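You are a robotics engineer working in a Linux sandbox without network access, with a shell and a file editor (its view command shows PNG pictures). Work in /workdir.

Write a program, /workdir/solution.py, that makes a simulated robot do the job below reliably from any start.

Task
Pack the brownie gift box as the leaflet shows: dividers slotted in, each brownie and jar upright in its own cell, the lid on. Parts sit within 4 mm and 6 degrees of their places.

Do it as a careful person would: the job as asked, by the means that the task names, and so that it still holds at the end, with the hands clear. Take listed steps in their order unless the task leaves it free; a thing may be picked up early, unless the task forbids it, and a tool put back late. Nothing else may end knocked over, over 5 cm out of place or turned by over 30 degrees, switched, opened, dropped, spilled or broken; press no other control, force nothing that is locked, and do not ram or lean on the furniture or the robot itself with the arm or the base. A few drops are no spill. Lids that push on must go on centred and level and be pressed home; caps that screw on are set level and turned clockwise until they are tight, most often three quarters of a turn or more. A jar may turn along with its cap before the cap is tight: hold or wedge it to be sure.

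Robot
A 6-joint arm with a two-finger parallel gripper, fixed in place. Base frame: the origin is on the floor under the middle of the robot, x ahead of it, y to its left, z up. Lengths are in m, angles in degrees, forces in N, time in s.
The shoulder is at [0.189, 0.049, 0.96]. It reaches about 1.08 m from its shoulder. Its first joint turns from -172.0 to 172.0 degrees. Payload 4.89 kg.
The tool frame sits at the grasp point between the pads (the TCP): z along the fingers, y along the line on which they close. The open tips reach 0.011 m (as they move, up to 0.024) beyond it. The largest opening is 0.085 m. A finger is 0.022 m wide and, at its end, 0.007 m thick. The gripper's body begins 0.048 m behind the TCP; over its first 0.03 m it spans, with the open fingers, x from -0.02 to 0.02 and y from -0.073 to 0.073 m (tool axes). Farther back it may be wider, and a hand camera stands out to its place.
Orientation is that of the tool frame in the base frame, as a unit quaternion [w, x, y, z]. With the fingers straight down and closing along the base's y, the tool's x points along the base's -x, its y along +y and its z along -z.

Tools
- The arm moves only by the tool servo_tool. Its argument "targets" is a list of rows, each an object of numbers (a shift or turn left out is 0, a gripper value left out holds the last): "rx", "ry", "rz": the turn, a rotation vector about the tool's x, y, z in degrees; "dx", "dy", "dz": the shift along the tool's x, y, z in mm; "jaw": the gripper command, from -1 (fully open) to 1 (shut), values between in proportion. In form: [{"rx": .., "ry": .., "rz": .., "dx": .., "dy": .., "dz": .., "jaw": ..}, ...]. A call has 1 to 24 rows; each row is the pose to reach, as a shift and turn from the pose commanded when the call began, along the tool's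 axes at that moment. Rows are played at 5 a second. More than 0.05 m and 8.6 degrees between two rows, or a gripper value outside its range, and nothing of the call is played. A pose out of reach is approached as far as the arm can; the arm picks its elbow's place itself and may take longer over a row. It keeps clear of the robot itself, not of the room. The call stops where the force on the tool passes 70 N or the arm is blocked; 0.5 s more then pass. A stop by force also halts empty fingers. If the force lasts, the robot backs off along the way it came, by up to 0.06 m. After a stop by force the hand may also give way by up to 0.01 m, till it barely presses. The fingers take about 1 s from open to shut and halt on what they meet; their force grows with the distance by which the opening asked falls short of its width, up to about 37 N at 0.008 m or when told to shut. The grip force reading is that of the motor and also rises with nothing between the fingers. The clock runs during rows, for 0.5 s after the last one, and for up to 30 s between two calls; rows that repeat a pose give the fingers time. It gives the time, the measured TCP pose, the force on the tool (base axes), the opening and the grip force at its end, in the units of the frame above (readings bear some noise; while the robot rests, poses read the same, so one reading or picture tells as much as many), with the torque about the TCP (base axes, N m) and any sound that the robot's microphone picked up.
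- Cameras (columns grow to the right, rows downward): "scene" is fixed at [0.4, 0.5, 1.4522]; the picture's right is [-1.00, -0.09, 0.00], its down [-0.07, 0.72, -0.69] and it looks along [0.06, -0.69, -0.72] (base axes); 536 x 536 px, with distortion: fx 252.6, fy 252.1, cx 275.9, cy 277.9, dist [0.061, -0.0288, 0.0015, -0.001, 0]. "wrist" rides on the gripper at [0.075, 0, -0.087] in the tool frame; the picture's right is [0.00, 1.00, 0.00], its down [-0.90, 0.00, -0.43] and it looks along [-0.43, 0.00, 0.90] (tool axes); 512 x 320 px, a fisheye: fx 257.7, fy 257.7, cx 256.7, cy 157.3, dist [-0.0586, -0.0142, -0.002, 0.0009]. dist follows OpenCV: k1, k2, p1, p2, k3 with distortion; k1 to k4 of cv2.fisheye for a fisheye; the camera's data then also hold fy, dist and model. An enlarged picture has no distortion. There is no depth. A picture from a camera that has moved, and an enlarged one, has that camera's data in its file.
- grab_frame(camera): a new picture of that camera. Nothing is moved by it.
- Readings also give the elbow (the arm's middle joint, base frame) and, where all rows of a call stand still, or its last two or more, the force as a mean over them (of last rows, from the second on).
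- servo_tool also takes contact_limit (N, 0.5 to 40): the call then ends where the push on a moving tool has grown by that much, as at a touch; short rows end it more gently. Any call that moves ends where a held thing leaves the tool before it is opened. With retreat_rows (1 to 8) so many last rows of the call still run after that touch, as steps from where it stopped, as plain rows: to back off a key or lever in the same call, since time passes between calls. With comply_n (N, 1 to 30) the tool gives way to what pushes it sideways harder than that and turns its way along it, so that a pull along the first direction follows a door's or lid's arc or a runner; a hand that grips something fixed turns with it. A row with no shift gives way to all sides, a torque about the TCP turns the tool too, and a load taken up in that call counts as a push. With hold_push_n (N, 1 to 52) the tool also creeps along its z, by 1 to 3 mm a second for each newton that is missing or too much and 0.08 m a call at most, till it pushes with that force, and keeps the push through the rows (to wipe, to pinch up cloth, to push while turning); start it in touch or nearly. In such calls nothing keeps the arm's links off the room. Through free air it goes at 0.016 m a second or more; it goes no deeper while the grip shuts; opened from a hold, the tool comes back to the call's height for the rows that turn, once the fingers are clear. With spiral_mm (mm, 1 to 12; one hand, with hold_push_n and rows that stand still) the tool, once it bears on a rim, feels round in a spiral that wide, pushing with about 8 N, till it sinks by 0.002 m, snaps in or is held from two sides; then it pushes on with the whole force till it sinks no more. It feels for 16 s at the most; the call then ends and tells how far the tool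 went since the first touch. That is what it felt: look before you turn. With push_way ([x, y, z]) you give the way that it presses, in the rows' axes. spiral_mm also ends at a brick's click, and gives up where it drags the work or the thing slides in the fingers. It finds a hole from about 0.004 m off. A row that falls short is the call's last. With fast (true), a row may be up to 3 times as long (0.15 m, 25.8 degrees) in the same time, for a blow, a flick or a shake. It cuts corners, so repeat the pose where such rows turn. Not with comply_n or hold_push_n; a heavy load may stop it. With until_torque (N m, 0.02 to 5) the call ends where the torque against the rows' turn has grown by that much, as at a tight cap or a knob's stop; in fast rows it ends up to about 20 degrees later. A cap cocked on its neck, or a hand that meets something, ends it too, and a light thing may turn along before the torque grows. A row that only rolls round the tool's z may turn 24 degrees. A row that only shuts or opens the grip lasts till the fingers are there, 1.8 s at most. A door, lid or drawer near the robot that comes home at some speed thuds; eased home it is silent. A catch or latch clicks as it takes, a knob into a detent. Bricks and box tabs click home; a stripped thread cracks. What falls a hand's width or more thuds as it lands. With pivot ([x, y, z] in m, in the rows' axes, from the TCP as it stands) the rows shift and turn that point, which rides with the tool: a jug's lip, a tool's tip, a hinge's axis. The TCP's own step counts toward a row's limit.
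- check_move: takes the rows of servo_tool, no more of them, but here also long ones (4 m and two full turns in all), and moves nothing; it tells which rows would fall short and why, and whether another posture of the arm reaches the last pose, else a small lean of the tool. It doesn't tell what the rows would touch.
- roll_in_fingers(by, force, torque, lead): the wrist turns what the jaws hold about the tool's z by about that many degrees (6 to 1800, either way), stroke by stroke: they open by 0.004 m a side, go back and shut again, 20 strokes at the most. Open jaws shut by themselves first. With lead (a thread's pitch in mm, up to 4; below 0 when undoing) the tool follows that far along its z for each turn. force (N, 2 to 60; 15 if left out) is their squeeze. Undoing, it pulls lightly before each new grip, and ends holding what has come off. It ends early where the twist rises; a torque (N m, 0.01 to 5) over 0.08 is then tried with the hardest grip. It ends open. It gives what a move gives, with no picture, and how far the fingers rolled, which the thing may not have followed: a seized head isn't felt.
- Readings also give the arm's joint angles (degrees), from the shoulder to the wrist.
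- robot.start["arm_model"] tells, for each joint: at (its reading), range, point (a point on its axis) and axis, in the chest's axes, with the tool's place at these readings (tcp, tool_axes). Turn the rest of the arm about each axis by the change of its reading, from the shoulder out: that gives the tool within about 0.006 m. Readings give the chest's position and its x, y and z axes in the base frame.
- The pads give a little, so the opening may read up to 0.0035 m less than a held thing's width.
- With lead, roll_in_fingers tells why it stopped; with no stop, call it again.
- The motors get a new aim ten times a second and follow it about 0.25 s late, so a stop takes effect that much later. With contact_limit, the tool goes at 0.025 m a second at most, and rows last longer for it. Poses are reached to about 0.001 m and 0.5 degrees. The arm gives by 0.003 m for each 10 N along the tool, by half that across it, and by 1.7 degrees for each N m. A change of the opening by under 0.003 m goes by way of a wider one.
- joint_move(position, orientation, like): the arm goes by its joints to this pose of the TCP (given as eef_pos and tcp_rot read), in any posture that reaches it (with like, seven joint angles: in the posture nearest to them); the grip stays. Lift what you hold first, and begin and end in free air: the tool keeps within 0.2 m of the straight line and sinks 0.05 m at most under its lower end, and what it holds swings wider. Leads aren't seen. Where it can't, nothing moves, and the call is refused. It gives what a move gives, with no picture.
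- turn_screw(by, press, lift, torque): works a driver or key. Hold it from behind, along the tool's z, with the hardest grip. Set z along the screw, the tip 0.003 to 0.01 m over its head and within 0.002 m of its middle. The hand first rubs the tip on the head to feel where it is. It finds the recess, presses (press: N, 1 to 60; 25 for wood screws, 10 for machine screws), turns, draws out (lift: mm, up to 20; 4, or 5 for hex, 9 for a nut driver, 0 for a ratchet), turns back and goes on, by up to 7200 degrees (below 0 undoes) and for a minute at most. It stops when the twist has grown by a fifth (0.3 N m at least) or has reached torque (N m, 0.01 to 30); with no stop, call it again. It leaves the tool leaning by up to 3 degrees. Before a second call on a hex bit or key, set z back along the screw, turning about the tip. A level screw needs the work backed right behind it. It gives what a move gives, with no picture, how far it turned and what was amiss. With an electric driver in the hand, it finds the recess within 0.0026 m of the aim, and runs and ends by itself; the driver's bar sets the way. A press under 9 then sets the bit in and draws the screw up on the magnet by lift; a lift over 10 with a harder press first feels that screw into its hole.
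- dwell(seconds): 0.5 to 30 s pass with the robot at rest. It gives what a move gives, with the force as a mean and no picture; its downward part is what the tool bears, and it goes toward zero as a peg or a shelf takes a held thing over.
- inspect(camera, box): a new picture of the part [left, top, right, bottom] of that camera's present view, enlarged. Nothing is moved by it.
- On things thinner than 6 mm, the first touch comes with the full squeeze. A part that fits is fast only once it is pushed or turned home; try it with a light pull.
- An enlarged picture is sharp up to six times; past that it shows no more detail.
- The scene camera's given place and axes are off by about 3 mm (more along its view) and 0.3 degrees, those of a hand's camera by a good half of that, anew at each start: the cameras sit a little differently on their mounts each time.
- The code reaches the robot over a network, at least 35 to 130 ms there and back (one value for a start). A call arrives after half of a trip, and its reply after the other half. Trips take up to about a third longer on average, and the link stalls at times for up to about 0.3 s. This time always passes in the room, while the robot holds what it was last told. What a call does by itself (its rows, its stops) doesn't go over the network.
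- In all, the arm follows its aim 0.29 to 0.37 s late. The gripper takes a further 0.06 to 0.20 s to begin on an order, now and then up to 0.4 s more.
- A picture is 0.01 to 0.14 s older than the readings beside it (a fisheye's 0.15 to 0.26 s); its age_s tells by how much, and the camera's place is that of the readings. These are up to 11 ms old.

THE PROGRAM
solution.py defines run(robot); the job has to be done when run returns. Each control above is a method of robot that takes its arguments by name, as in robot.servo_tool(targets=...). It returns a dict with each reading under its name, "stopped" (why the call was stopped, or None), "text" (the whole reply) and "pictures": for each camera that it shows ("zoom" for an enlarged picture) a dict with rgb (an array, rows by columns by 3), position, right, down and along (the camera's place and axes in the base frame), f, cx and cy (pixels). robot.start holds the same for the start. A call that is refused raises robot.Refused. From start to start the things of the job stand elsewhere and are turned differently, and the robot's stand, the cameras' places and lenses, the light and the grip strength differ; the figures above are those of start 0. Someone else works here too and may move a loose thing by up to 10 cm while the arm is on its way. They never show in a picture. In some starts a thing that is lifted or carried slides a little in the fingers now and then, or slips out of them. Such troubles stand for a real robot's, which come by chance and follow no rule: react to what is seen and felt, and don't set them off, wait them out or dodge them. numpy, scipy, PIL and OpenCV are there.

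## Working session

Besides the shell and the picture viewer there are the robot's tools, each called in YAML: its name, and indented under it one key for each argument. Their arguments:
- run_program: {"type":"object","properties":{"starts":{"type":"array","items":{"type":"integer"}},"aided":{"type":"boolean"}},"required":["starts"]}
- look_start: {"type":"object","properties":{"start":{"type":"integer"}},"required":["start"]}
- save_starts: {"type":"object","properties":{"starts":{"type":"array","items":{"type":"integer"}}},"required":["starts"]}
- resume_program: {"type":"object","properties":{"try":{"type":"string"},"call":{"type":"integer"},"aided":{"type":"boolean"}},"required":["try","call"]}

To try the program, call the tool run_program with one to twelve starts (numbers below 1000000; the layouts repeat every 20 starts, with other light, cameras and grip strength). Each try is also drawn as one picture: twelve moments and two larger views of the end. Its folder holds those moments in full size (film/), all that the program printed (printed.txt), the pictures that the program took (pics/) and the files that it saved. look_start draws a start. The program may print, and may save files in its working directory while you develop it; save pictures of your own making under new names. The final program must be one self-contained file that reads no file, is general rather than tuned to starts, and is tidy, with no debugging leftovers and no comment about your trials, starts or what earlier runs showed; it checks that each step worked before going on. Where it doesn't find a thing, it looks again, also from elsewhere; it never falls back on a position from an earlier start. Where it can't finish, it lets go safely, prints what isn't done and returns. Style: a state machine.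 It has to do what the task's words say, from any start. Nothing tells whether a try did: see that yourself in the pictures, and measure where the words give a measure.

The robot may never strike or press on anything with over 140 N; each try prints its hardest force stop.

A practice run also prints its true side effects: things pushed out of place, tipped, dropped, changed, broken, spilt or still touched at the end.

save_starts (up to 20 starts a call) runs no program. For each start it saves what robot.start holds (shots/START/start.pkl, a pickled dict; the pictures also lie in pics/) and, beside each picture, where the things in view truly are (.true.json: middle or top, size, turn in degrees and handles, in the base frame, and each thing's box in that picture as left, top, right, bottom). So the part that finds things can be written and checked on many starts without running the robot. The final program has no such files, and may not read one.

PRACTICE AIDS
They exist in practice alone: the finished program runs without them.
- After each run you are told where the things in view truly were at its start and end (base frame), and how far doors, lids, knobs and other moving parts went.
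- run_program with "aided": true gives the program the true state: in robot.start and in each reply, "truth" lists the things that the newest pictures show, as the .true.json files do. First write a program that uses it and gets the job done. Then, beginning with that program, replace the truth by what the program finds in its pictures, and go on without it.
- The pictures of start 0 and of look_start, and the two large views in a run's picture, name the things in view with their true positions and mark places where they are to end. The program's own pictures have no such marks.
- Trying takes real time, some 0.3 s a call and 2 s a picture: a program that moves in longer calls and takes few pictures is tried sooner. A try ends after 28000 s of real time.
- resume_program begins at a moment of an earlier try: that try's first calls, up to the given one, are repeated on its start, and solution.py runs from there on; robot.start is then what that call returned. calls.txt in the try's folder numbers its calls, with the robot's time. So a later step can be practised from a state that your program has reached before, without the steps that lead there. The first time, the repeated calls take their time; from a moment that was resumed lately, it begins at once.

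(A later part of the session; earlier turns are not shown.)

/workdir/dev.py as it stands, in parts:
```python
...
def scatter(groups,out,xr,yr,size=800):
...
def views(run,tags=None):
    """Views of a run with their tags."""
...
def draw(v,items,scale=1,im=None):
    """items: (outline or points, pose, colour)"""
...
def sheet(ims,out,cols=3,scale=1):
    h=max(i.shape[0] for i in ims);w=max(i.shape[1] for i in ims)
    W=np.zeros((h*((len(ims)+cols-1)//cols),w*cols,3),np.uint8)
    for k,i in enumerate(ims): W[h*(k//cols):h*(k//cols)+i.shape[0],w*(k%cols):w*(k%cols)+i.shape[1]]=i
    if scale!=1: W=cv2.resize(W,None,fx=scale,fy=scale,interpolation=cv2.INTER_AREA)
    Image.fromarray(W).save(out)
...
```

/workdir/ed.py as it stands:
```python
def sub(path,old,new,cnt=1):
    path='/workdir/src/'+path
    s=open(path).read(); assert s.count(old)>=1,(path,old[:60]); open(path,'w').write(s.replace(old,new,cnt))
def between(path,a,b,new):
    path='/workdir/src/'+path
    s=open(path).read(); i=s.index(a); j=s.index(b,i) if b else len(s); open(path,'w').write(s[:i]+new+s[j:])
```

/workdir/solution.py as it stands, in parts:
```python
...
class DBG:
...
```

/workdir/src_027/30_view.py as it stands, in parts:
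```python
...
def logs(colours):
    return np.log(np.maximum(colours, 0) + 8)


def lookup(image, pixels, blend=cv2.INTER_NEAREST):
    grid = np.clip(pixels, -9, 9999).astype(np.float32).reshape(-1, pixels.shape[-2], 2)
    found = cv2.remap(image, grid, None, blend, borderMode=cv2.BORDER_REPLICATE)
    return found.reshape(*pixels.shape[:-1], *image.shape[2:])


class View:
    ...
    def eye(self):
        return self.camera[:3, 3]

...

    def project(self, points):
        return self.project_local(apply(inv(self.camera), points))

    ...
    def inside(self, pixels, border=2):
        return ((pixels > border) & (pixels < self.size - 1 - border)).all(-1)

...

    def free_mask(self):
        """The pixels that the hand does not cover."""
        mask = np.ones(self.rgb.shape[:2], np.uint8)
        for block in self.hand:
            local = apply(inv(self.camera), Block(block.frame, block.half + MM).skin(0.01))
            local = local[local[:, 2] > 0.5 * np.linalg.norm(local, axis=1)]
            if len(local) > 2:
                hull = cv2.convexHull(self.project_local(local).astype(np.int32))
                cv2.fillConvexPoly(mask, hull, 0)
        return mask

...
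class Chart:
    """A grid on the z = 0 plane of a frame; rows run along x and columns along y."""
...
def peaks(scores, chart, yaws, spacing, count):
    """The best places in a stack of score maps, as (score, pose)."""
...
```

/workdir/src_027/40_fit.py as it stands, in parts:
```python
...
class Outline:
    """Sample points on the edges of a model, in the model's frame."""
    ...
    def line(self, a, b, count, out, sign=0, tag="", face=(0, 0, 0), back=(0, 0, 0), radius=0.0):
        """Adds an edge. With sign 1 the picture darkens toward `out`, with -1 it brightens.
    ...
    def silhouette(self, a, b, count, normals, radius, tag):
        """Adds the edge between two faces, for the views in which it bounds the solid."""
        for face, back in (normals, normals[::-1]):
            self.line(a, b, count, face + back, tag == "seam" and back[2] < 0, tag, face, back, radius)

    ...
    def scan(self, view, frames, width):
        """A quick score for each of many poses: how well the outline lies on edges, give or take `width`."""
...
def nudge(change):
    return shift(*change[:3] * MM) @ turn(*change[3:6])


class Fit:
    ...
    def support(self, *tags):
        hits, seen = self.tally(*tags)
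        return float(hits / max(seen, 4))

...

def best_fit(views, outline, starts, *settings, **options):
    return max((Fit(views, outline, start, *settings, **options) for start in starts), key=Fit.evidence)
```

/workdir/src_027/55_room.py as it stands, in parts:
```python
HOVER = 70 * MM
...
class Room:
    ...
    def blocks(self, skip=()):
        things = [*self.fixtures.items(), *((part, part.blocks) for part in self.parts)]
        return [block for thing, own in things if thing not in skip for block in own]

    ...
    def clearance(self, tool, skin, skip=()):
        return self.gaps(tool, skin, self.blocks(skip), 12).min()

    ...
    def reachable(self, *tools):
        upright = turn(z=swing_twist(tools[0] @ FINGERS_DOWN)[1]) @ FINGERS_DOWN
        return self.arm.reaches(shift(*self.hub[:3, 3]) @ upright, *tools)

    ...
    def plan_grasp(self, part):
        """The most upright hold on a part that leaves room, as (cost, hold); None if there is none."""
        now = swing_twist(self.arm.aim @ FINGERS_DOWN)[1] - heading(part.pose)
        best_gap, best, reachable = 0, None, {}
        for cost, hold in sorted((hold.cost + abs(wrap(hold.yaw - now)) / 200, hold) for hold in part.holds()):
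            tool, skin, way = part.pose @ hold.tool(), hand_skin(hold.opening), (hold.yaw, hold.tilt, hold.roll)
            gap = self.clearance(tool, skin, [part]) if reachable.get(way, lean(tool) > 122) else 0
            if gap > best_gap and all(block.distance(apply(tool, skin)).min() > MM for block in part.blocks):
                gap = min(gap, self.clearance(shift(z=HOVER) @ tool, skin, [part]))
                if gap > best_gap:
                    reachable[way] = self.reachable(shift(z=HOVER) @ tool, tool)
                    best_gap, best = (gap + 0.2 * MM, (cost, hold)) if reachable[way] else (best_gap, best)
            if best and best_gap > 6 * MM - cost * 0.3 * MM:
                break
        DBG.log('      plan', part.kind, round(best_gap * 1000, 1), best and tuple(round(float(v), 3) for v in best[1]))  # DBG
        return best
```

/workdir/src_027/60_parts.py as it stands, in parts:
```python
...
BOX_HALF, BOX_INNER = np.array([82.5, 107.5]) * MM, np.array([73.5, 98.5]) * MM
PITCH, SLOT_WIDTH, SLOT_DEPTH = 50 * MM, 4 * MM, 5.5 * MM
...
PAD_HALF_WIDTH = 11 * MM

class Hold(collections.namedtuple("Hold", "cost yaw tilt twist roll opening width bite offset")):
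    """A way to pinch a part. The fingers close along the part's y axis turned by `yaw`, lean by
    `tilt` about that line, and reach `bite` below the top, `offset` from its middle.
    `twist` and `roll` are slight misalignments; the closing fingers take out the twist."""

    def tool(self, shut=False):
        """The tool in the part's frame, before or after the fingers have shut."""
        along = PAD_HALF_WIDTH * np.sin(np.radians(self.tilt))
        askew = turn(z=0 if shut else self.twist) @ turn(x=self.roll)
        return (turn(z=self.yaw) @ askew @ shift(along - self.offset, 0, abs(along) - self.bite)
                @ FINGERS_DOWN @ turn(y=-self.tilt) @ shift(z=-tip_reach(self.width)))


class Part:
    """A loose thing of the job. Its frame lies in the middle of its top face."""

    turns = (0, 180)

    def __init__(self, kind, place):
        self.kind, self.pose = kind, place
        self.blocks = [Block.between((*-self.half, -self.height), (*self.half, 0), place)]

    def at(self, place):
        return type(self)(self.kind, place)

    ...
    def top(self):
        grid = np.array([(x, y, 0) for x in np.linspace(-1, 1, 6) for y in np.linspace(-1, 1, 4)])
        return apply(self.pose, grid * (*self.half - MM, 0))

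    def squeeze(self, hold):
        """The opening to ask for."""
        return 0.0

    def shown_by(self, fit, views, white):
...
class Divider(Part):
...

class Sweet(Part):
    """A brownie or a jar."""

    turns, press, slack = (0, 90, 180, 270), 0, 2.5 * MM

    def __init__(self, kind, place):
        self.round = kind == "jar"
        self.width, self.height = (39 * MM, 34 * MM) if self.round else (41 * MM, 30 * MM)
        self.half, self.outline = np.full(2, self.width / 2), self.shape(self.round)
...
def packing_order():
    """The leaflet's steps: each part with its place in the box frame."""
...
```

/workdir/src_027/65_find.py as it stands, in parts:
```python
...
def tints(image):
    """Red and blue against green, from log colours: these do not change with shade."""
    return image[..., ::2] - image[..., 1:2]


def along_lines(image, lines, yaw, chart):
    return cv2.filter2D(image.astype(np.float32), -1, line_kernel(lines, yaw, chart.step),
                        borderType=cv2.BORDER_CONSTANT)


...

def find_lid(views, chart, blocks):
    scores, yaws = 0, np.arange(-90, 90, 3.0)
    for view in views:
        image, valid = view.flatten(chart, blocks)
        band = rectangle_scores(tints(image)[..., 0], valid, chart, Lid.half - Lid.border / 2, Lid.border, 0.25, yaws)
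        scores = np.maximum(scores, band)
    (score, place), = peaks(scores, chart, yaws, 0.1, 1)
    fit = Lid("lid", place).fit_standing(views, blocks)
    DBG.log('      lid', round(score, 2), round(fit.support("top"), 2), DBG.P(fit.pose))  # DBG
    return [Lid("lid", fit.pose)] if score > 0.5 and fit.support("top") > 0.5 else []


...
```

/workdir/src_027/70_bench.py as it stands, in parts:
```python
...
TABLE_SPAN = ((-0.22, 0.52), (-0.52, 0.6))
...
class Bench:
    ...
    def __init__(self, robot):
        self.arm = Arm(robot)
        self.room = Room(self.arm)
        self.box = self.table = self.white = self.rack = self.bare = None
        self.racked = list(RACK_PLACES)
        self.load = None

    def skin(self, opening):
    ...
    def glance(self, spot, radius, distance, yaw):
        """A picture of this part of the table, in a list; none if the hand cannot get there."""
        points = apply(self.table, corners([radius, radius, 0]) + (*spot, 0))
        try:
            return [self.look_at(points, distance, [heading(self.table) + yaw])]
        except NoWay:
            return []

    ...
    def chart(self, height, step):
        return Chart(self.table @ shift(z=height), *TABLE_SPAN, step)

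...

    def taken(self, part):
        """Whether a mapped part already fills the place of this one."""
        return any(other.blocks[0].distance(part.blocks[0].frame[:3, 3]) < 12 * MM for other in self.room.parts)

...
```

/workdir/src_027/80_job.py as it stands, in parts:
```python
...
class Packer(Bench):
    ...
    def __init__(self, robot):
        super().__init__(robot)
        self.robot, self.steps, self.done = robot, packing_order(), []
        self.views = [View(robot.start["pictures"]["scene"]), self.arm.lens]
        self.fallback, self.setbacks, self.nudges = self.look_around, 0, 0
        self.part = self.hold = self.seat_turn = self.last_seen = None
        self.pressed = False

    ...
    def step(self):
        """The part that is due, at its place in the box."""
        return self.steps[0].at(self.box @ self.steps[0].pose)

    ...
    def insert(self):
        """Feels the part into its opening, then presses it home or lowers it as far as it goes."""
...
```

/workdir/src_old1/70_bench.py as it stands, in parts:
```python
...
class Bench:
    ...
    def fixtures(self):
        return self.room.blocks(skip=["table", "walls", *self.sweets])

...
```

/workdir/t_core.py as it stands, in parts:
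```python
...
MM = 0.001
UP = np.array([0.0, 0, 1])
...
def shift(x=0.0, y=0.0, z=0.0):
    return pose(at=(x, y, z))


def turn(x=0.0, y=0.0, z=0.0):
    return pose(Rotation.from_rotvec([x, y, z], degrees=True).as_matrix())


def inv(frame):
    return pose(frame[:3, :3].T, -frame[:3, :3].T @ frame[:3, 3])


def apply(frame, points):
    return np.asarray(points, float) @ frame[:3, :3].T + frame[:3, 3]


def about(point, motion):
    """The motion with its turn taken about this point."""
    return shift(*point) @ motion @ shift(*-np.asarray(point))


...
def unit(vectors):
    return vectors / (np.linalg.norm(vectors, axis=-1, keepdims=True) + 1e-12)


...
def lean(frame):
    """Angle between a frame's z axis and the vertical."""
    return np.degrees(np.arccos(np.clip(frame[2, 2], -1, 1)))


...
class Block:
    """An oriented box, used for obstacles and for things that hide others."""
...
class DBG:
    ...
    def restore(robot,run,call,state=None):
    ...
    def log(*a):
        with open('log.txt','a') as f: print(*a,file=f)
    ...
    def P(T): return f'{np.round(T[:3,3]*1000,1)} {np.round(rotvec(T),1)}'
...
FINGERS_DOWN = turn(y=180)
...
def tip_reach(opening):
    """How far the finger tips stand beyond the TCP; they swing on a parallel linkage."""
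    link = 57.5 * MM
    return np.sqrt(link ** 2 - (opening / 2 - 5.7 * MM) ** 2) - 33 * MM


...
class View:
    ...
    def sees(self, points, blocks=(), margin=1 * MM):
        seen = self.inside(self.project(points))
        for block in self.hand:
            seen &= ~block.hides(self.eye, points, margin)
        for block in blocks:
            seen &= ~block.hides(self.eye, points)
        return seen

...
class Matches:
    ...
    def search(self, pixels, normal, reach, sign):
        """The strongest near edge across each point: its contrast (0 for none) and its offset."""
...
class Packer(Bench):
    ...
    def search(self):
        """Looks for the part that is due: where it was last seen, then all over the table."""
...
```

View /workdir/v/a.png

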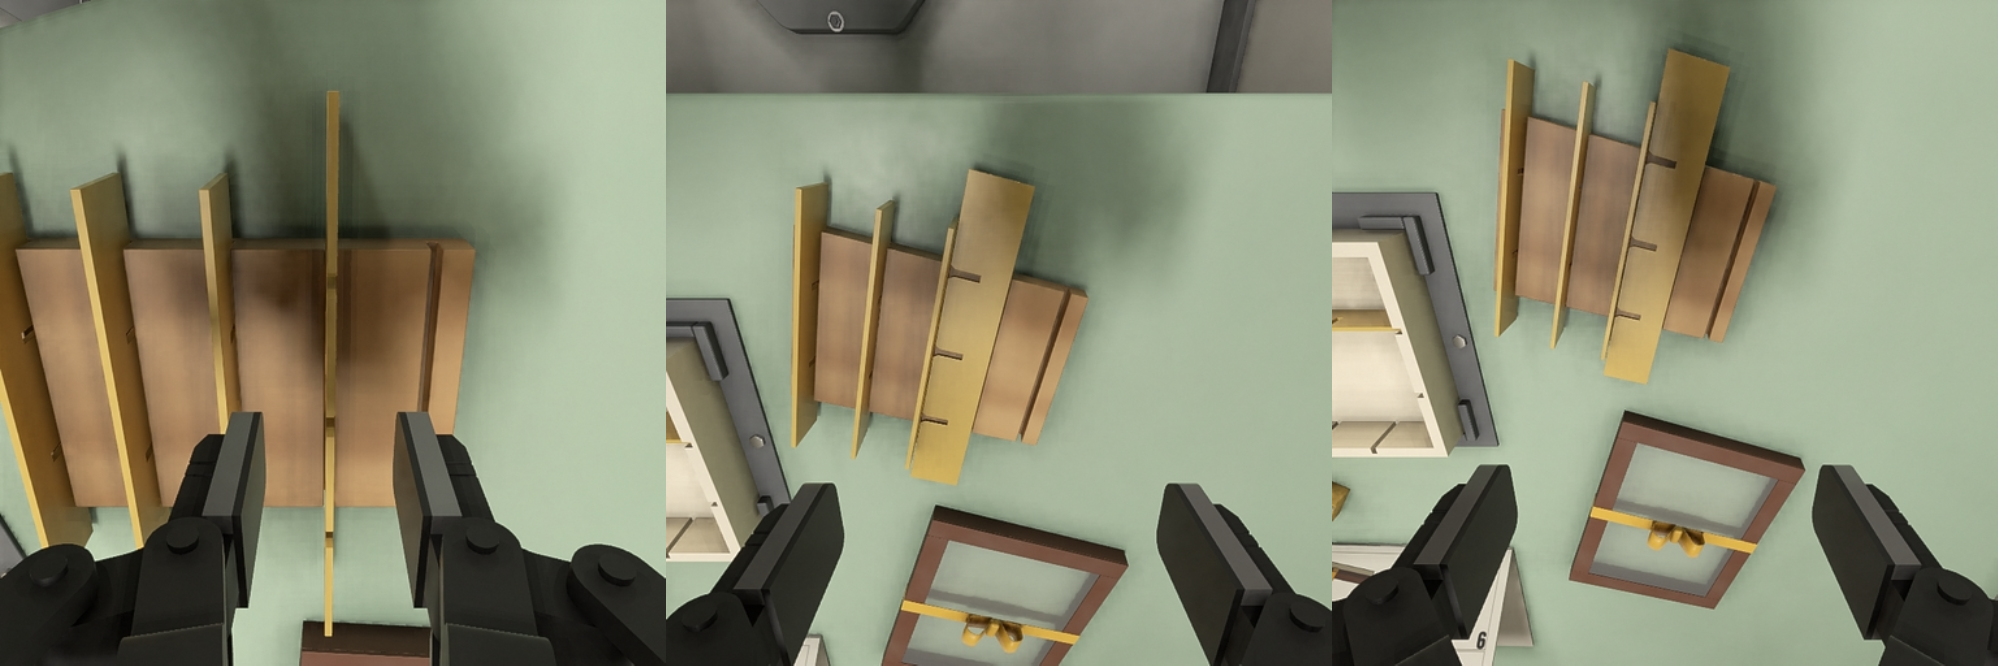

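```bash
cd /workdir && cat build.sh ed.py && cat > final.sh <<'EOF'
#!/bin/bash
# builds the clean program into $1 (default solution.py)
out=${1:-solution.py}
cat src/00_head.txt src/10_geom.py src/[2-9]*.py | grep -v '# DBG$' > $out
python -m py_compile $out && grep -c DBG $out; awk 'length>120{n++} END{print n+0, "long lines of", NR}' $out
python -m pyflakes $out 2>/dev/null
EOF
chmod +x final.sh
cat > src/00_head.txt <<'EOF'
"""Packs the brownie gift box: dividers, jars, brownies and lid, in the leaflet's order.

The hand camera finds and measures everything by fitting the things' edges to its pictures.
`Packer`, at the end of the file, is the state machine that does the job.
"""

EOF
./final.sh /tmp/final.py
python - <<'EOF'
from dev import *; from t_core import *
ims=[]
for run,n in (('028_start81',16),('028_start81',25),('028_start94',None)):
    vs=views('runs/'+run,('align',))
    v=[v for v in vs if v.n==n][0] if n else vs[0]
    ims.append(cv2.resize(v.rgb[40:130,210:300],None,fx=6,fy=6,interpolation=cv2.INTER_CUBIC))
sheet(ims,'v/a.png',3)
EOF
grep -A12 "^align long" runs/028_start94/log.txt | cut -c1-200 | head -14; grep -h -A2 "^align \(long\|short\)" runs/02[28]*/log.txt | grep held | awk '{print $2,$3,$4,$5,$6}' | tr '\n' ';'
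```

```text
#!/bin/bash
# build.sh [main]: development build
cd /workdir; cat src/10_geom.py src/05_dbg.py $(ls src/[2-9]*.py) $1 > solution.py; cp solution.py t_core.py
def sub(path,old,new,cnt=1):
    path='/workdir/src/'+path
    s=open(path).read(); assert s.count(old)>=1,(path,old[:60]); open(path,'w').write(s.replace(old,new,cnt))
def between(path,a,b,new):
    path='/workdir/src/'+path
    s=open(path).read(); i=s.index(a); j=s.index(b,i) if b else len(s); open(path,'w').write(s[:i]+new+s[j:])
0
4 long lines of 1908
align long #53
    view 14 align
      held 0.95 0.98 [ 0.2  0.  -0. ] [ 0.  -0.  -0.1]
      track 0.88 [-0.1 -0.2  0. ] [-0. -0. -0.]
insert long #54
    t82.9 n6 [ 533.9 -164.3  848.7] err[-0.   0.7 -0.2] F[-0.25, -0.2, 0.17] T[-0.01, -0.04, 0.02] w2.7 g33.3    
    t85.2 n8 [ 533.4 -165.2  831.3] err[-0.5 -0.2  0.4] F[-0.12, 0.04, -0.13] T[0.0, 0.02, 0.01] w2.7 g34.1 {'contact_limit': 5}   
    t87.4 n10 [ 534.  -166.4  825. ] err[ 0.1 -1.4  4.1] F[0.4, 0.0, 0.3] T[-0.06, -0.02, 0.01] w2.7 g33.9 {'contact_limit': 5}  stopped in row 7: the force on the tool changed by as much as was asked
      insert False [-1.4 -0.2 36.1] [-0.   0.1 -0.4] 36.1 [0.4 0.  0.3]
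SETBACK 87.4 insert long the part did not go in stopped in row 7: the force on [-25. -27.  86.]
recover long #57
lift_out long #57
    t89.4 n6 [ 533.6 -165.8  854.7] err[-0.4  0.6 -0.7] F[-0.19, 0.1, -0.22] T[0.01, 0.02, 0.0] w2.7 g33.6    
--
0.95 0.99 [-0.2 -0.6 0.;0.96 1.0 [ 0.2 -0.3;0.88 1.0 [-0. -0.7 0.;0.87 0.99 [-0.1 -0.3 0.;0.86 1.0 [ 0.1 -0.5;0.91 0.99 [-0.3 0.1 -0.;0.91 1.0 [-0.5 -0. -0.;0.9 0.87 [-0.3 0. 0.;0.9 0.99 [-0.3 0.2 0.;0.9 0.99 [-0.2 0. 0.;0.93 0.99 [0.1 0.2 0.;0.95 1.0 [0.2 0.4 0.;0.88 0.99 [-0.1 0.1 -0.;0.91 0.94 [-0.5 0.2 -0.;0.94 1.0 [-0.2 -0.2 0.;0.82 0.91 [-0.4 -0.1 0.;0.86 0.97 [0.1 0.2 0.;0.77 0.98 [-0. 0.2 -0.;0.74 0.79 [ 0. 0.2;0.8 1.0 [ 0.2 0.1;0.77 0.74 [-0.4 0.1 0.;0.78 0.96 [-0.2 0.2 0.;0.77 0.83 [-0.1 0.3 0.;0.78 1.0 [ 2.8 0.2;0.78 1.0 [-0.2 -0.1 -0.;0.87 0.94 [-0. 0.4 0.;0.89 0.96 [-0.1 0.3 0.;0.83 1.0 [-0.1 0.1 -0.;0.84 0.99 [ 1.6 -0.1;0.84 1.0 [ 1.6 0.3;0.79 0.87 [1.3 0.1 0.;0.9 0.97 [-0.1 0.1 -0.;0.96 0.98 [ 0.7 -0.7;0.97 0.98 [ 0. -0.2;0.92 1.0 [-0.1 -0.1 -0.;0.92 1.0 [0.2 0.1 0.;0.91 1.0 [-0.7 0. 0.;0.94 1.0 [2.1 0.2 0.;0.92 1.0 [5.1 0.3 0.;0.86 0.94 [-0.1 0.1 -0.;0.88 0.99 [-0.1 -0.1 -0.;0.85 1.0 [-0.1 0.1 -0.;0.92 0.98 [0.7 0.6 0.;0.91 0.99 [0.1 0.5 0.;0.89 0.85 [1.4 0. 0.;0.88 0.88 [ 1.1 0.5;0.87 1.0 [0. 0.2 0.;0.97 1.0 [0.1 0.4 0.;0.94 1.0 [-0.2 0.5 0.;0.96 1.0 [0.2 0.8 0.;0.85 0.98 [-0. 0.1 0.;0.9 1.0 [ 0.1 -0.1;0.88 1.0 [ 0.4 -0.;0.9 0.98 [-0. -0.2 0.;0.93 0.98 [ 0.3 -0.1;0.9 1.0 [-0. -0.1 -0.;0.89 1.0 [-0.1 0. -0.;0.9 1.0 [ 0.3 0.2;0.95 0.98 [ 0.2 0.;0.95 0.99 [-0.5 -0.2 -0.;0.94 0.99 [ 0.2 -0.1;0.91 1.0 [-0.4 0. 0.;0.9 1.0 [-0. 0.3 0.;0.9 1.0 [-0.4 0. -0.;0.83 0.91 [-0.3 0. 0.;0.91 0.99 [ 0.3 -0.2;0.76 0.87 [-0.3 -0.2 -0.;0.77 0.91 [-0.2 -0.4 -0.;0.78 0.97 [ 0. -0.;
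```

View /workdir/v/a.png

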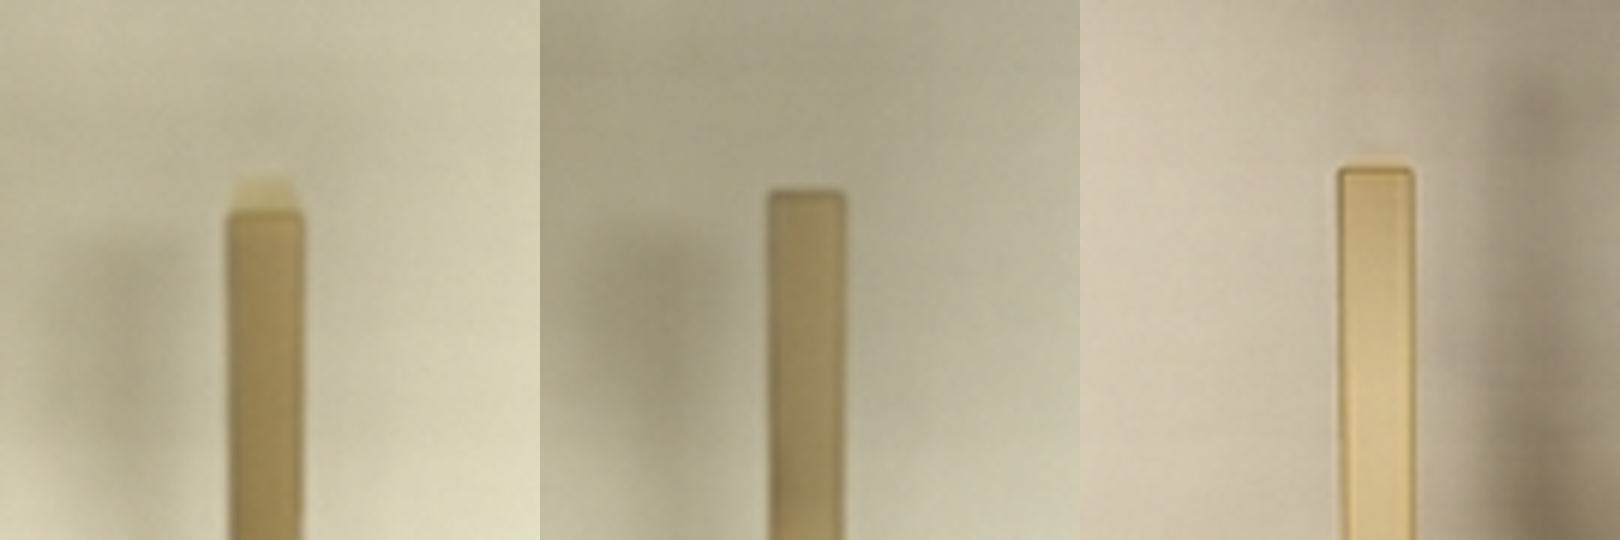

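```bash
cd /workdir && python - <<'EOF'
from ed import *
# ---- views
sub('30_view.py','''    def free_mask(self):
        """The pixels that the hand does not cover."""
        mask = np.ones(self.rgb.shape[:2], np.uint8)
        for block in self.hand:
''','''    def free_mask(self, blocks=()):
        """The pixels that neither the hand nor these blocks cover."""
        mask = np.ones(self.rgb.shape[:2], np.uint8)
        for block in (*self.hand, *blocks):
''')
sub('30_view.py','''    def project(self, points):
''','''    def painted(self, shades):
        """This view with a grey picture in place of its own; the shades run from 0 to 1."""
        other = copy.copy(self)
        other.colour = np.dstack([40 + 160 * shades.astype(np.float32)] * 3)
        return other

    def project(self, points):
''')
# ---- fit
sub('40_fit.py','''def best_fit(views''','''def rough_poses(views, outline, starts, pivot, spread, widths):
    """A random search around these poses that narrows round by round; returns the best few."""
    random, spread = np.random.default_rng(0), np.array(spread, float)
    for width in widths:
        moves = np.array([about(pivot, nudge(change)) for change in random.normal(0, spread, (1200, 6))])
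        frames = np.concatenate([starts, np.resize(starts, moves.shape) @ moves])
        scores = sum(outline.scan(view, frames, width * MM) for view in views)
        starts, spread = frames[np.argsort(-scores)[:12]], 0.7 * spread
    return list(starts)


def best_fit(views''')
# ---- parts
between('60_parts.py','class Hold(','class Part:','''class Hold(collections.namedtuple("Hold", "cost yaw tilt twist roll opening width bite offset pivot", defaults=[0])):
    """A way to pinch a part. The fingers close along the part's y axis turned by `yaw`, lean by
    `tilt` about that line, and reach `bite` below the top, `offset` from its middle. They are off
    square by `twist`, which they take out as they close, and by `roll`, about a line `pivot` below the top."""

    def tool(self, shut=False):
        """The tool in the part's frame, before or after the fingers have shut."""
        along = PAD_HALF_WIDTH * np.sin(np.radians(self.tilt))
        askew = turn(z=0 if shut else self.twist) @ about(-self.pivot * UP, turn(x=self.roll))
        return (turn(z=self.yaw) @ askew @ shift(along - self.offset, 0, abs(along) - self.bite)
                @ FINGERS_DOWN @ turn(y=-self.tilt) @ shift(z=-tip_reach(self.width)))

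    @property
    def flat(self):
        """Whether it takes a divider by its two long edges."""
        return abs(self.roll) > 45


''')
sub('60_parts.py','''    def squeeze(self, hold):
        """The opening to ask for."""
        return 0.0
''','''    def approach(self, tool, distance):
        """The pose from which the tool comes in to take hold."""
        return shift(z=distance) @ tool

    def squeeze(self, hold):
        """The opening to ask for."""
        return 0.0
''')
sub('60_parts.py','''class Sweet(Part):''','''class Fallen(Divider):
    """A divider that has been dropped and rests in any attitude."""

    middle = -Divider.height / 2 * UP

    @staticmethod
    @functools.cache
    def shape(length, skin):
        outline, down = Outline(), -Divider.height * UP
        x, y, _ = np.eye(3)
        notches, span = ((-1, 0, 1), (0.1, 0.45)) if length > BOX_HALF[0] else ((-0.5, 0.5), (0.55, 0.9))
        for face, side in itertools.product((y, -y), (1, -1)):
            end, edge = face * skin + side * length * x, face * skin + (side < 0) * down
            outline.silhouette(end, end + down, 10, (face, side * x), 0, "end")
            outline.silhouette(edge - length * x, edge + length * x, 24, (face, side * UP), 0, "side")
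            for notch in notches:
                wall = face * skin + (notch * PITCH + side * SLOT_WIDTH / 2) * x
                outline.line(wall + span[0] * down, wall + span[1] * down, 3, -side * x, tag="notch", face=face)
        return outline

    def holds(self):
        """By the top if a finger gets behind it, or else flat, with the finger tips on whatever bears it."""
        usual, *_ = super().holds()
        holds = [Hold(abs(roll) / 5 + 4 * (offset > usual.offset), yaw, 0, 0, roll, round(16 + 0.9 * abs(roll)) * MM,
                      usual.width, 14 * MM, offset, self.height)
                 for yaw in self.turns for offset in (usual.offset, PITCH) for roll in (0, 12, -12, 20, -20, 26, -26)]
        return holds + [Hold(14 + abs(offset) / 0.03 + abs(tilt) / 10, yaw, tilt, 0, roll, self.height + 10 * MM,
                             self.height, 13 * MM, offset, self.height / 2)
                        for yaw, roll, tilt, offset in itertools.product(
                            self.turns, (90, -90), (0, 20, -20), np.linspace(-1, 1, 9) * (self.half[0] - 8 * MM))]

    def approach(self, tool, distance):
        return tool @ shift(z=-distance)

    def squeeze(self, hold):
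        return hold.flat * (hold.width - 4 * MM)

    def fit_anyhow(self, views, gold_views, blocks):
        """Finds the attitude from the golden shapes, then fits the real edges with either edge as the top."""
        starts = [self.pose @ about(self.middle, turn(x=roll)) for roll in range(0, 180, 15)]
        starts = rough_poses(gold_views, self.outline, starts, self.middle, (12, 9, 9, 12, 6, 6), (8, 6, 4, 3, 2, 1.5))
        starts = [start @ about(self.middle, turn(x=roll)) for start in starts[:3] for roll in (0, 180)]
        return best_fit(views, self.outline, starts, (3, 3, 3, 6, 2, 2), (3, 2, 1.2), blocks)


class Sweet(Part):''')
# ---- room
sub('55_room.py','lean(tool) > 122','lean(tool) > 110')
sub('55_room.py','''                gap = min(gap, self.clearance(shift(z=HOVER) @ tool, skin, [part]))
''','''                gap = min(gap, self.clearance(part.approach(tool, HOVER), skin, [part]))
''')
sub('55_room.py','self.reachable(shift(z=HOVER) @ tool, tool)','self.reachable(part.approach(tool, HOVER), tool)')
# ---- find
sub('65_find.py','''def find_lid(''','''def gold_view(view, white, blocks):
    """The view painted bright where it shows gold, dark where not, and grey over these blocks."""
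    red, blue = np.moveaxis(tints(logs(cv2.blur(view.colour, (3, 3)))) - white, -1, 0)
    gold = np.clip((-blue - 0.25) / 0.1, 0, 1) * np.clip((-blue * 0.6 - red) / 0.05, 0, 1)
    return view.painted(np.where(view.free_mask(blocks), gold, 0.5))


def find_fallen(gold_views, chart, kind):
    """The likeliest place of a divider at any height: a golden streak of its length in all views."""
    half, yaws, found = Divider(kind, np.eye(4)).half[0], np.arange(0, 180, 4.0), []
    lines = [((-half, y), (half, y), weight) for y, weight in ((0, 0.8), (-0.012, 0.1), (0.012, 0.1))]
    lines += [((side * half, 0), (side * (half + 0.02), 0), -0.1) for side in (1, -1)]
    for height in np.arange(2, 65, 15) * MM:
        level, gold, count = Chart(chart.frame @ shift(z=height), *TABLE_SPAN, chart.step), 0, 0
        for view in gold_views:
            pixels = view.project(level.points)
            shade = (lookup(view.colour[..., 0], pixels) - 120) / 80 * view.inside(pixels)
            gold, count = gold + shade, count + np.abs(shade)
        gold = gold / np.maximum(count, 1)
        found += peaks(np.array([along_lines(gold, lines, yaw, level) for yaw in yaws]), level, yaws, 0.1, 1)
    score, place = max(found, key=lambda peak: peak[0])
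    DBG.log('      fallen', round(score, 2), DBG.P(place))  # DBG
    return Fallen(kind, place @ shift(*-Fallen.middle)) if score > 0.3 else None


def find_lid(''')
# ---- bench
sub('70_bench.py','''    def taken(self, part):''','''    def gold_views(self, views):
        known = [block for part in (*self.room.parts, *self.packed()) for block in part.blocks]
        return [gold_view(view, self.white, known + self.room.fixtures["leaflet"]) for view in views]

    def map_fallen(self, guess):
        """Measures a dropped divider from three sides; enters and returns it if it is there."""
        spot = (inv(self.table) @ guess.blocks[0].frame)[:2, 3]
        views = [view for yaw in (60, 0, -60) for view in self.glance(spot, 0.12, 0.3, yaw)]
        if len(views) > 1:
            fit = guess.fit_anyhow(views, self.gold_views(views), self.room.fixtures["leaflet"])
            DBG.log('      anyhow', [v.n for v in views], round(fit.support("side"), 2), round(fit.support("end"), 2), round(fit.support("notch"), 2), DBG.P(fit.pose), 'lean', round(lean(fit.pose)))  # DBG
            if fit.support("side") > 0.4 and fit.support("end") > 0.3:
                self.room.parts.insert(0, guess.at(fit.pose))
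                return self.room.parts[0]
        return None

    def packed(self):
        return [part.at(self.box @ part.pose) for part in self.done]

    def taken(self, part):''')
sub('70_bench.py','''        self.load = None
''','''        self.load, self.done = None, []
''')
sub('80_job.py','self.robot, self.steps, self.done = robot, packing_order(), []','self.robot, self.steps = robot, packing_order()')
EOF
cat > t_fa.py <<'EOF'
from dev import *; from t_core import *
import sys,time
run,call,ns,close=sys.argv[1],int(sys.argv[2]),eval(sys.argv[3]),eval(sys.argv[4])
DBG.log=lambda *a:print(*a); DBG.save=lambda *a:0
p,_=DBG.restore(None,run,call)
vs=views('runs/'+run,tuple(ns)); t=time.time()
g=p.gold_views(vs); guess=find_fallen(g,p.chart(0,3*MM),p.step.kind); print(time.time()-t)
cl=[v for v in vs if v.n in close]; gc=p.gold_views(cl)
fit=guess.fit_anyhow(cl,gc,()); print(time.time()-t,[round(fit.support(k),2) for k in('side','end','notch')],DBG.P(fit.pose),lean(fit.pose))
sheet([draw(v,[(guess.outline,fit.pose,(255,0,0))]) for v in cl]+[v.colour.astype(np.uint8) for v in gc],'v/a.png',len(cl))
EOF
./build.sh; python t_fa.py 028_start90 86 "range(19,26)" "(19,20,21)"
```

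```text
      fallen 1.07 [489.3 238.1 756.5] [  0.    0.  164.2]
2.1520426273345947
5.615360498428345 [0.48, 0.66, 0.0] [507.2 248.6 761.6] [ 13.5 -10.2 165.9] 11.547114219965868
```

View /workdir/v/a.png

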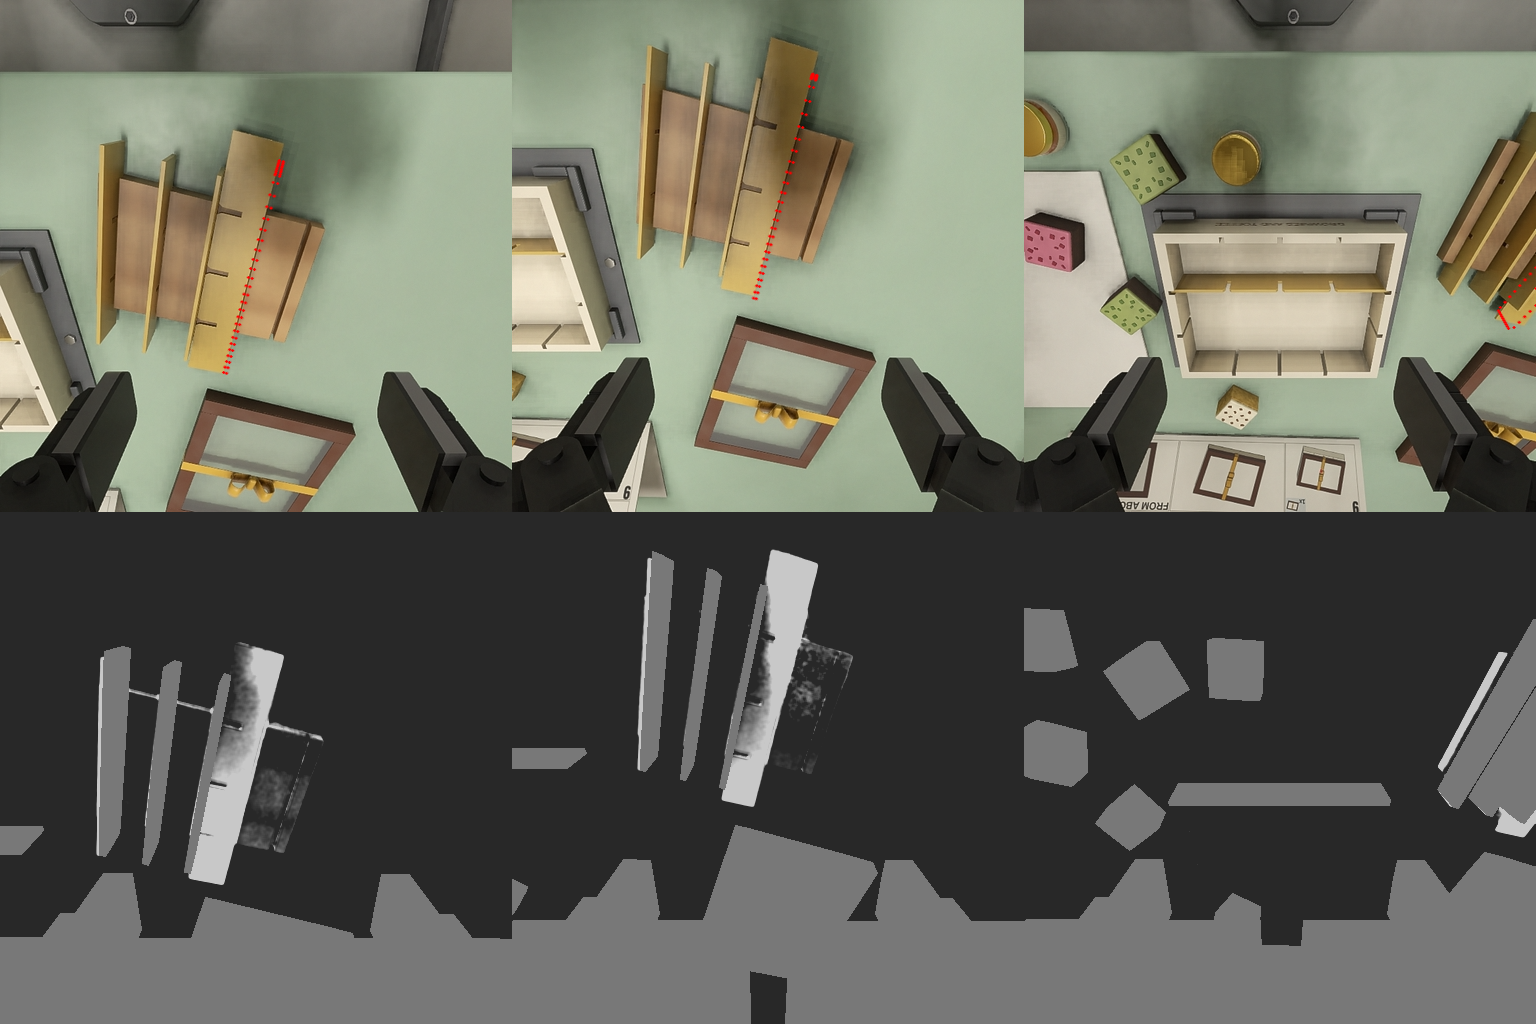

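```bash
cd /workdir && cat > t_go.py <<'EOF'
from dev import *; from t_core import *
import re
DBG.log=lambda *a:0; DBG.save=lambda *a:0
G={k:[] for k in('rack','table','box','gold','flat')}
rng=np.random.default_rng(0)
for run in sorted(glob.glob('runs/02[28]_*')):
    L=open(run+'/log.txt').read(); call=int(re.search(r'locate long #(\d+)',L).group(1))
    p,_=DBG.restore(None,run[5:],call)
    if p.rack is None: continue
    divs=[q for q in p.room.parts if isinstance(q,Divider)]; allb=[b for q in p.room.parts for b in q.blocks]
    for v in views(run,('survey',)):
        def add(k,pts,blocks,n):
            pts=pts[v.sees(pts,[Block(b.frame,b.half+.002) for b in blocks])]
            if len(pts)<3: return
            c=tints(logs(lookup(cv2.blur(v.colour,(3,3)),v.project(pts)[None])[0]))-p.white
            G[k]+=list(c[rng.permutation(len(c))[:n]])
        U=lambda lo,hi,n=200:rng.uniform(lo,hi,(n,3))
        for q in divs:
            ray=(inv(q.pose)@shift(*v.eye))[:3,3]
            if abs(unit(ray)[1])>.35: add('gold',apply(q.pose,U((-.06,0,-.015),(.06,0,-.008))),[b for b in allb if b is not q.blocks[0]]+p.room.fixtures['box'],4)
        add('rack',apply(p.rack,U((-.045,-.08,-.022),(.045,.08,-.022))),allb+p.room.fixtures['box'],12)
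        add('box',apply(p.box,U((-.08,-.105,0),(.08,.105,0))),[],12)
        add('table',apply(p.rack,U((-.12,-.12,-.04),(.12,.12,-.04))),p.room.blocks(skip=['table']),12)
    if 'start90' in run:
        for v in views(run,(19,20)): add('flat',apply(shift(.487,.234,.757)@turn(z=-16),U((-.09,-.01,0),(.09,.012,0))),[],100)
scatter(G,'v/a.png',(-.4,.6),(-1.3,.2),800)
EOF
python t_go.py
```

```text
(no output)
```

View /workdir/v/a.png

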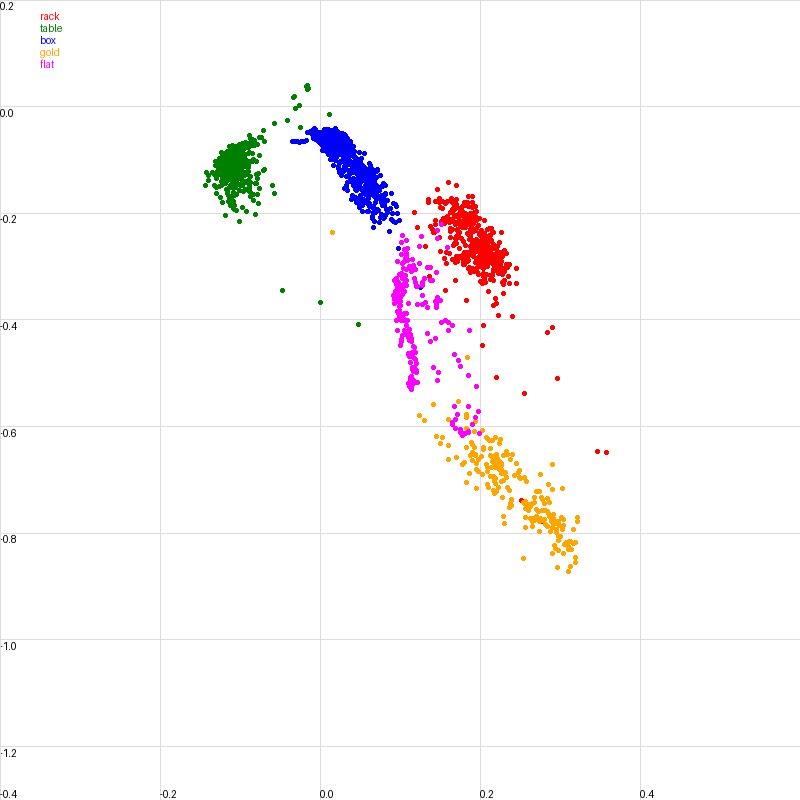

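```bash
cd /workdir && python - <<'EOF'
from ed import *
between('30_view.py','    def painted(','    def project(self, points)','')
between('40_fit.py','def rough_poses(','def best_fit(','')
between('60_parts.py','    def fit_anyhow(','class Sweet(Part)','''    def covered(self, frames, gold):
        """For each of many poses, how much of a GoldMap's gold the divider covers."""
        x, z = np.meshgrid(np.linspace(-1, 1, 41)[1::2] * self.half[0], np.linspace(0, -self.height, 11)[1::2])
        points = np.stack([x, 0 * x, z], -1).reshape(-1, 3) @ np.swapaxes(frames[:, :3, :3], 1, 2) + frames[:, None, :3, 3]
        ray = unit(gold.view.eye - points) @ frames[:, :3, :3]
        return (gold.at(points) * (np.abs(ray) @ (0, self.height, 2 * self.half[1]))).mean(1)

    def fit_anyhow(self, golds, blocks):
        """A random search that narrows in on the gold, then a fit of the edges with either one as the top."""
        best = np.array([self.pose @ about(self.middle, turn(x=roll)) for roll in range(0, 180, 15)])
        random = np.random.default_rng(0)
        for spread in np.outer(0.75 ** np.arange(8), (10, 8, 8, 12, 5, 5)):
            moves = np.array([about(self.middle, nudge(change)) for change in random.normal(0, spread, (600, 6))])
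            frames = np.concatenate([best, np.resize(best, moves.shape) @ moves])
            best = frames[np.argsort(-sum(self.covered(frames, gold) for gold in golds))[:12]]
        starts = [frame @ about(self.middle, turn(x=roll)) for frame in best[::4] for roll in (0, 180)]
        return best_fit([gold.view for gold in golds], self.outline, starts, (3, 3, 3, 6, 2, 2), (4, 2.5, 1.2), blocks)


''')
between('65_find.py','def gold_view(','def find_lid(','''class GoldMap:
    """Where a view shows gold (1) or something else (-1); 0 over the given blocks and out of view."""

    def __init__(self, view, white, blocks):
        red, blue = np.moveaxis(tints(logs(cv2.blur(view.colour, (3, 3)))) - white, -1, 0)
        gold = np.clip((-blue - np.maximum(0.24, 1.9 * red)) / 0.08, -1, 1) * view.free_mask(blocks)
        self.view, self.map = view, gold.astype(np.float32)

    def at(self, points):
        pixels = self.view.project(points)
        return lookup(self.map, pixels) * self.view.inside(pixels)


def find_fallen(golds, charts, kind):
    """A divider at the likeliest place on these charts, where all views show a golden streak, or None."""
    half, yaws, found = Divider(kind, np.eye(4)).half[0], np.arange(0, 180, 4.0), []
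    lines = [((-half, y), (half, y), weight) for y, weight in ((0, 0.8), (-0.012, 0.1), (0.012, 0.1))]
    lines += [((side * half, 0), (side * (half + 0.02), 0), -0.1) for side in (1, -1)]
    for chart in charts:
        votes = np.array([gold.at(chart.points) for gold in golds])
        share = votes.sum(0) / np.maximum(np.abs(votes).sum(0), 1)
        found += peaks(np.array([along_lines(share, lines, yaw, chart) for yaw in yaws]), chart, yaws, 0.1, 1)
    score, place = max(found, key=lambda peak: peak[0])
    DBG.log('      fallen', round(score, 2), DBG.P(place))  # DBG
    return Fallen(kind, place @ shift(*-Fallen.middle)) if score > 0.3 else None


''')
between('70_bench.py','    def gold_views(','    def packed(','''    def gold_maps(self, views):
        """The gold in these views that no known thing accounts for."""
        known = [block for part in (*self.room.parts, *self.packed()) for block in part.blocks]
        return [GoldMap(view, self.white, known + self.room.fixtures["leaflet"]) for view in views]

    def map_fallen(self, views, kind):
        """Enters a divider that these views show anywhere, up to the height of one standing on the box."""
        charts = [self.chart(height * MM, 3 * MM) for height in range(2, 65, 15)]
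        guess = find_fallen(self.gold_maps(views), charts, kind)
        if guess:
            self.measure_fallen(guess)

    def measure_fallen(self, guess):
        """Measures a dropped divider from three sides; enters and returns it if it is there."""
        spot = (inv(self.table) @ guess.blocks[0].frame)[:2, 3]
        views = [view for yaw in (70, 0, -70) for view in self.glance(spot, 0.12, 0.3, yaw)]
        if len(views) < 2:
            return None
        fit = guess.fit_anyhow(self.gold_maps(views), self.room.fixtures["leaflet"])
        DBG.log('      anyhow', [v.n for v in views], round(fit.support("side"), 2), round(fit.support("end"), 2), round(fit.support("notch"), 2), DBG.P(fit.pose), 'lean', round(lean(fit.pose)))  # DBG
        if fit.support("side") < 0.4 or fit.support("end") < 0.3:
            return None
        self.room.parts.insert(0, guess.at(fit.pose))
        return self.room.parts[0]

''')
EOF
cat > t_fa.py <<'EOF'
from dev import *; from t_core import *
import sys,time
run,call,ns,close=sys.argv[1],int(sys.argv[2]),eval(sys.argv[3]),eval(sys.argv[4])
DBG.log=lambda *a:print(*a); DBG.save=lambda *a:0
p,_=DBG.restore(None,run,call)
vs=views('runs/'+run,tuple(ns)); t=time.time()
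guess=find_fallen(p.gold_maps(vs),[p.chart(h*MM,3*MM) for h in range(2,65,15)],p.step.kind); print(time.time()-t)
cl=[v for v in vs if v.n in close]; gc=p.gold_maps(cl)
fit=guess.fit_anyhow(gc,()); print(time.time()-t,[round(fit.support(k),2) for k in('side','end','notch')],DBG.P(fit.pose),lean(fit.pose))
sheet([draw(v,[(guess.outline,fit.pose,(255,0,0))]) for v in cl]+[np.dstack([g.map*127+128]*3).astype(np.uint8) for g in gc],sys.argv[5] if len(sys.argv)>5 else 'v/a.png',len(cl),.75)
EOF
./build.sh; python t_fa.py 028_start90 86 "range(19,26)" "(19,20,21)";  python t_fa.py 028_start81 78 "range(17,24)" "(17,18,20)" v/b.png; python -c "
from dev import *
sheet([np.array(Image.open(f'v/{c}.png')) for c in 'ab'],'v/a.png',2,.85)"
```

```text
      fallen 1.14 [489.3 235.1 756.5] [  0.    0.  164.2]
1.6438136100769043
2.3658535480499268 [0.61, 0.5, 0.17] [485.4 219.  732.8] [ -32.2 -122.2  127. ] 89.7141806713157
      fallen 0.73 [ 630.7 -144.9  800.7] [-0.   0.  92.2]
1.5782458782196045
2.1427881717681885 [0.61, 0.5, 0.73] [ 634.  -140.6  813.9] [ 4.   3.4 90.6] 4.756233526268194
```

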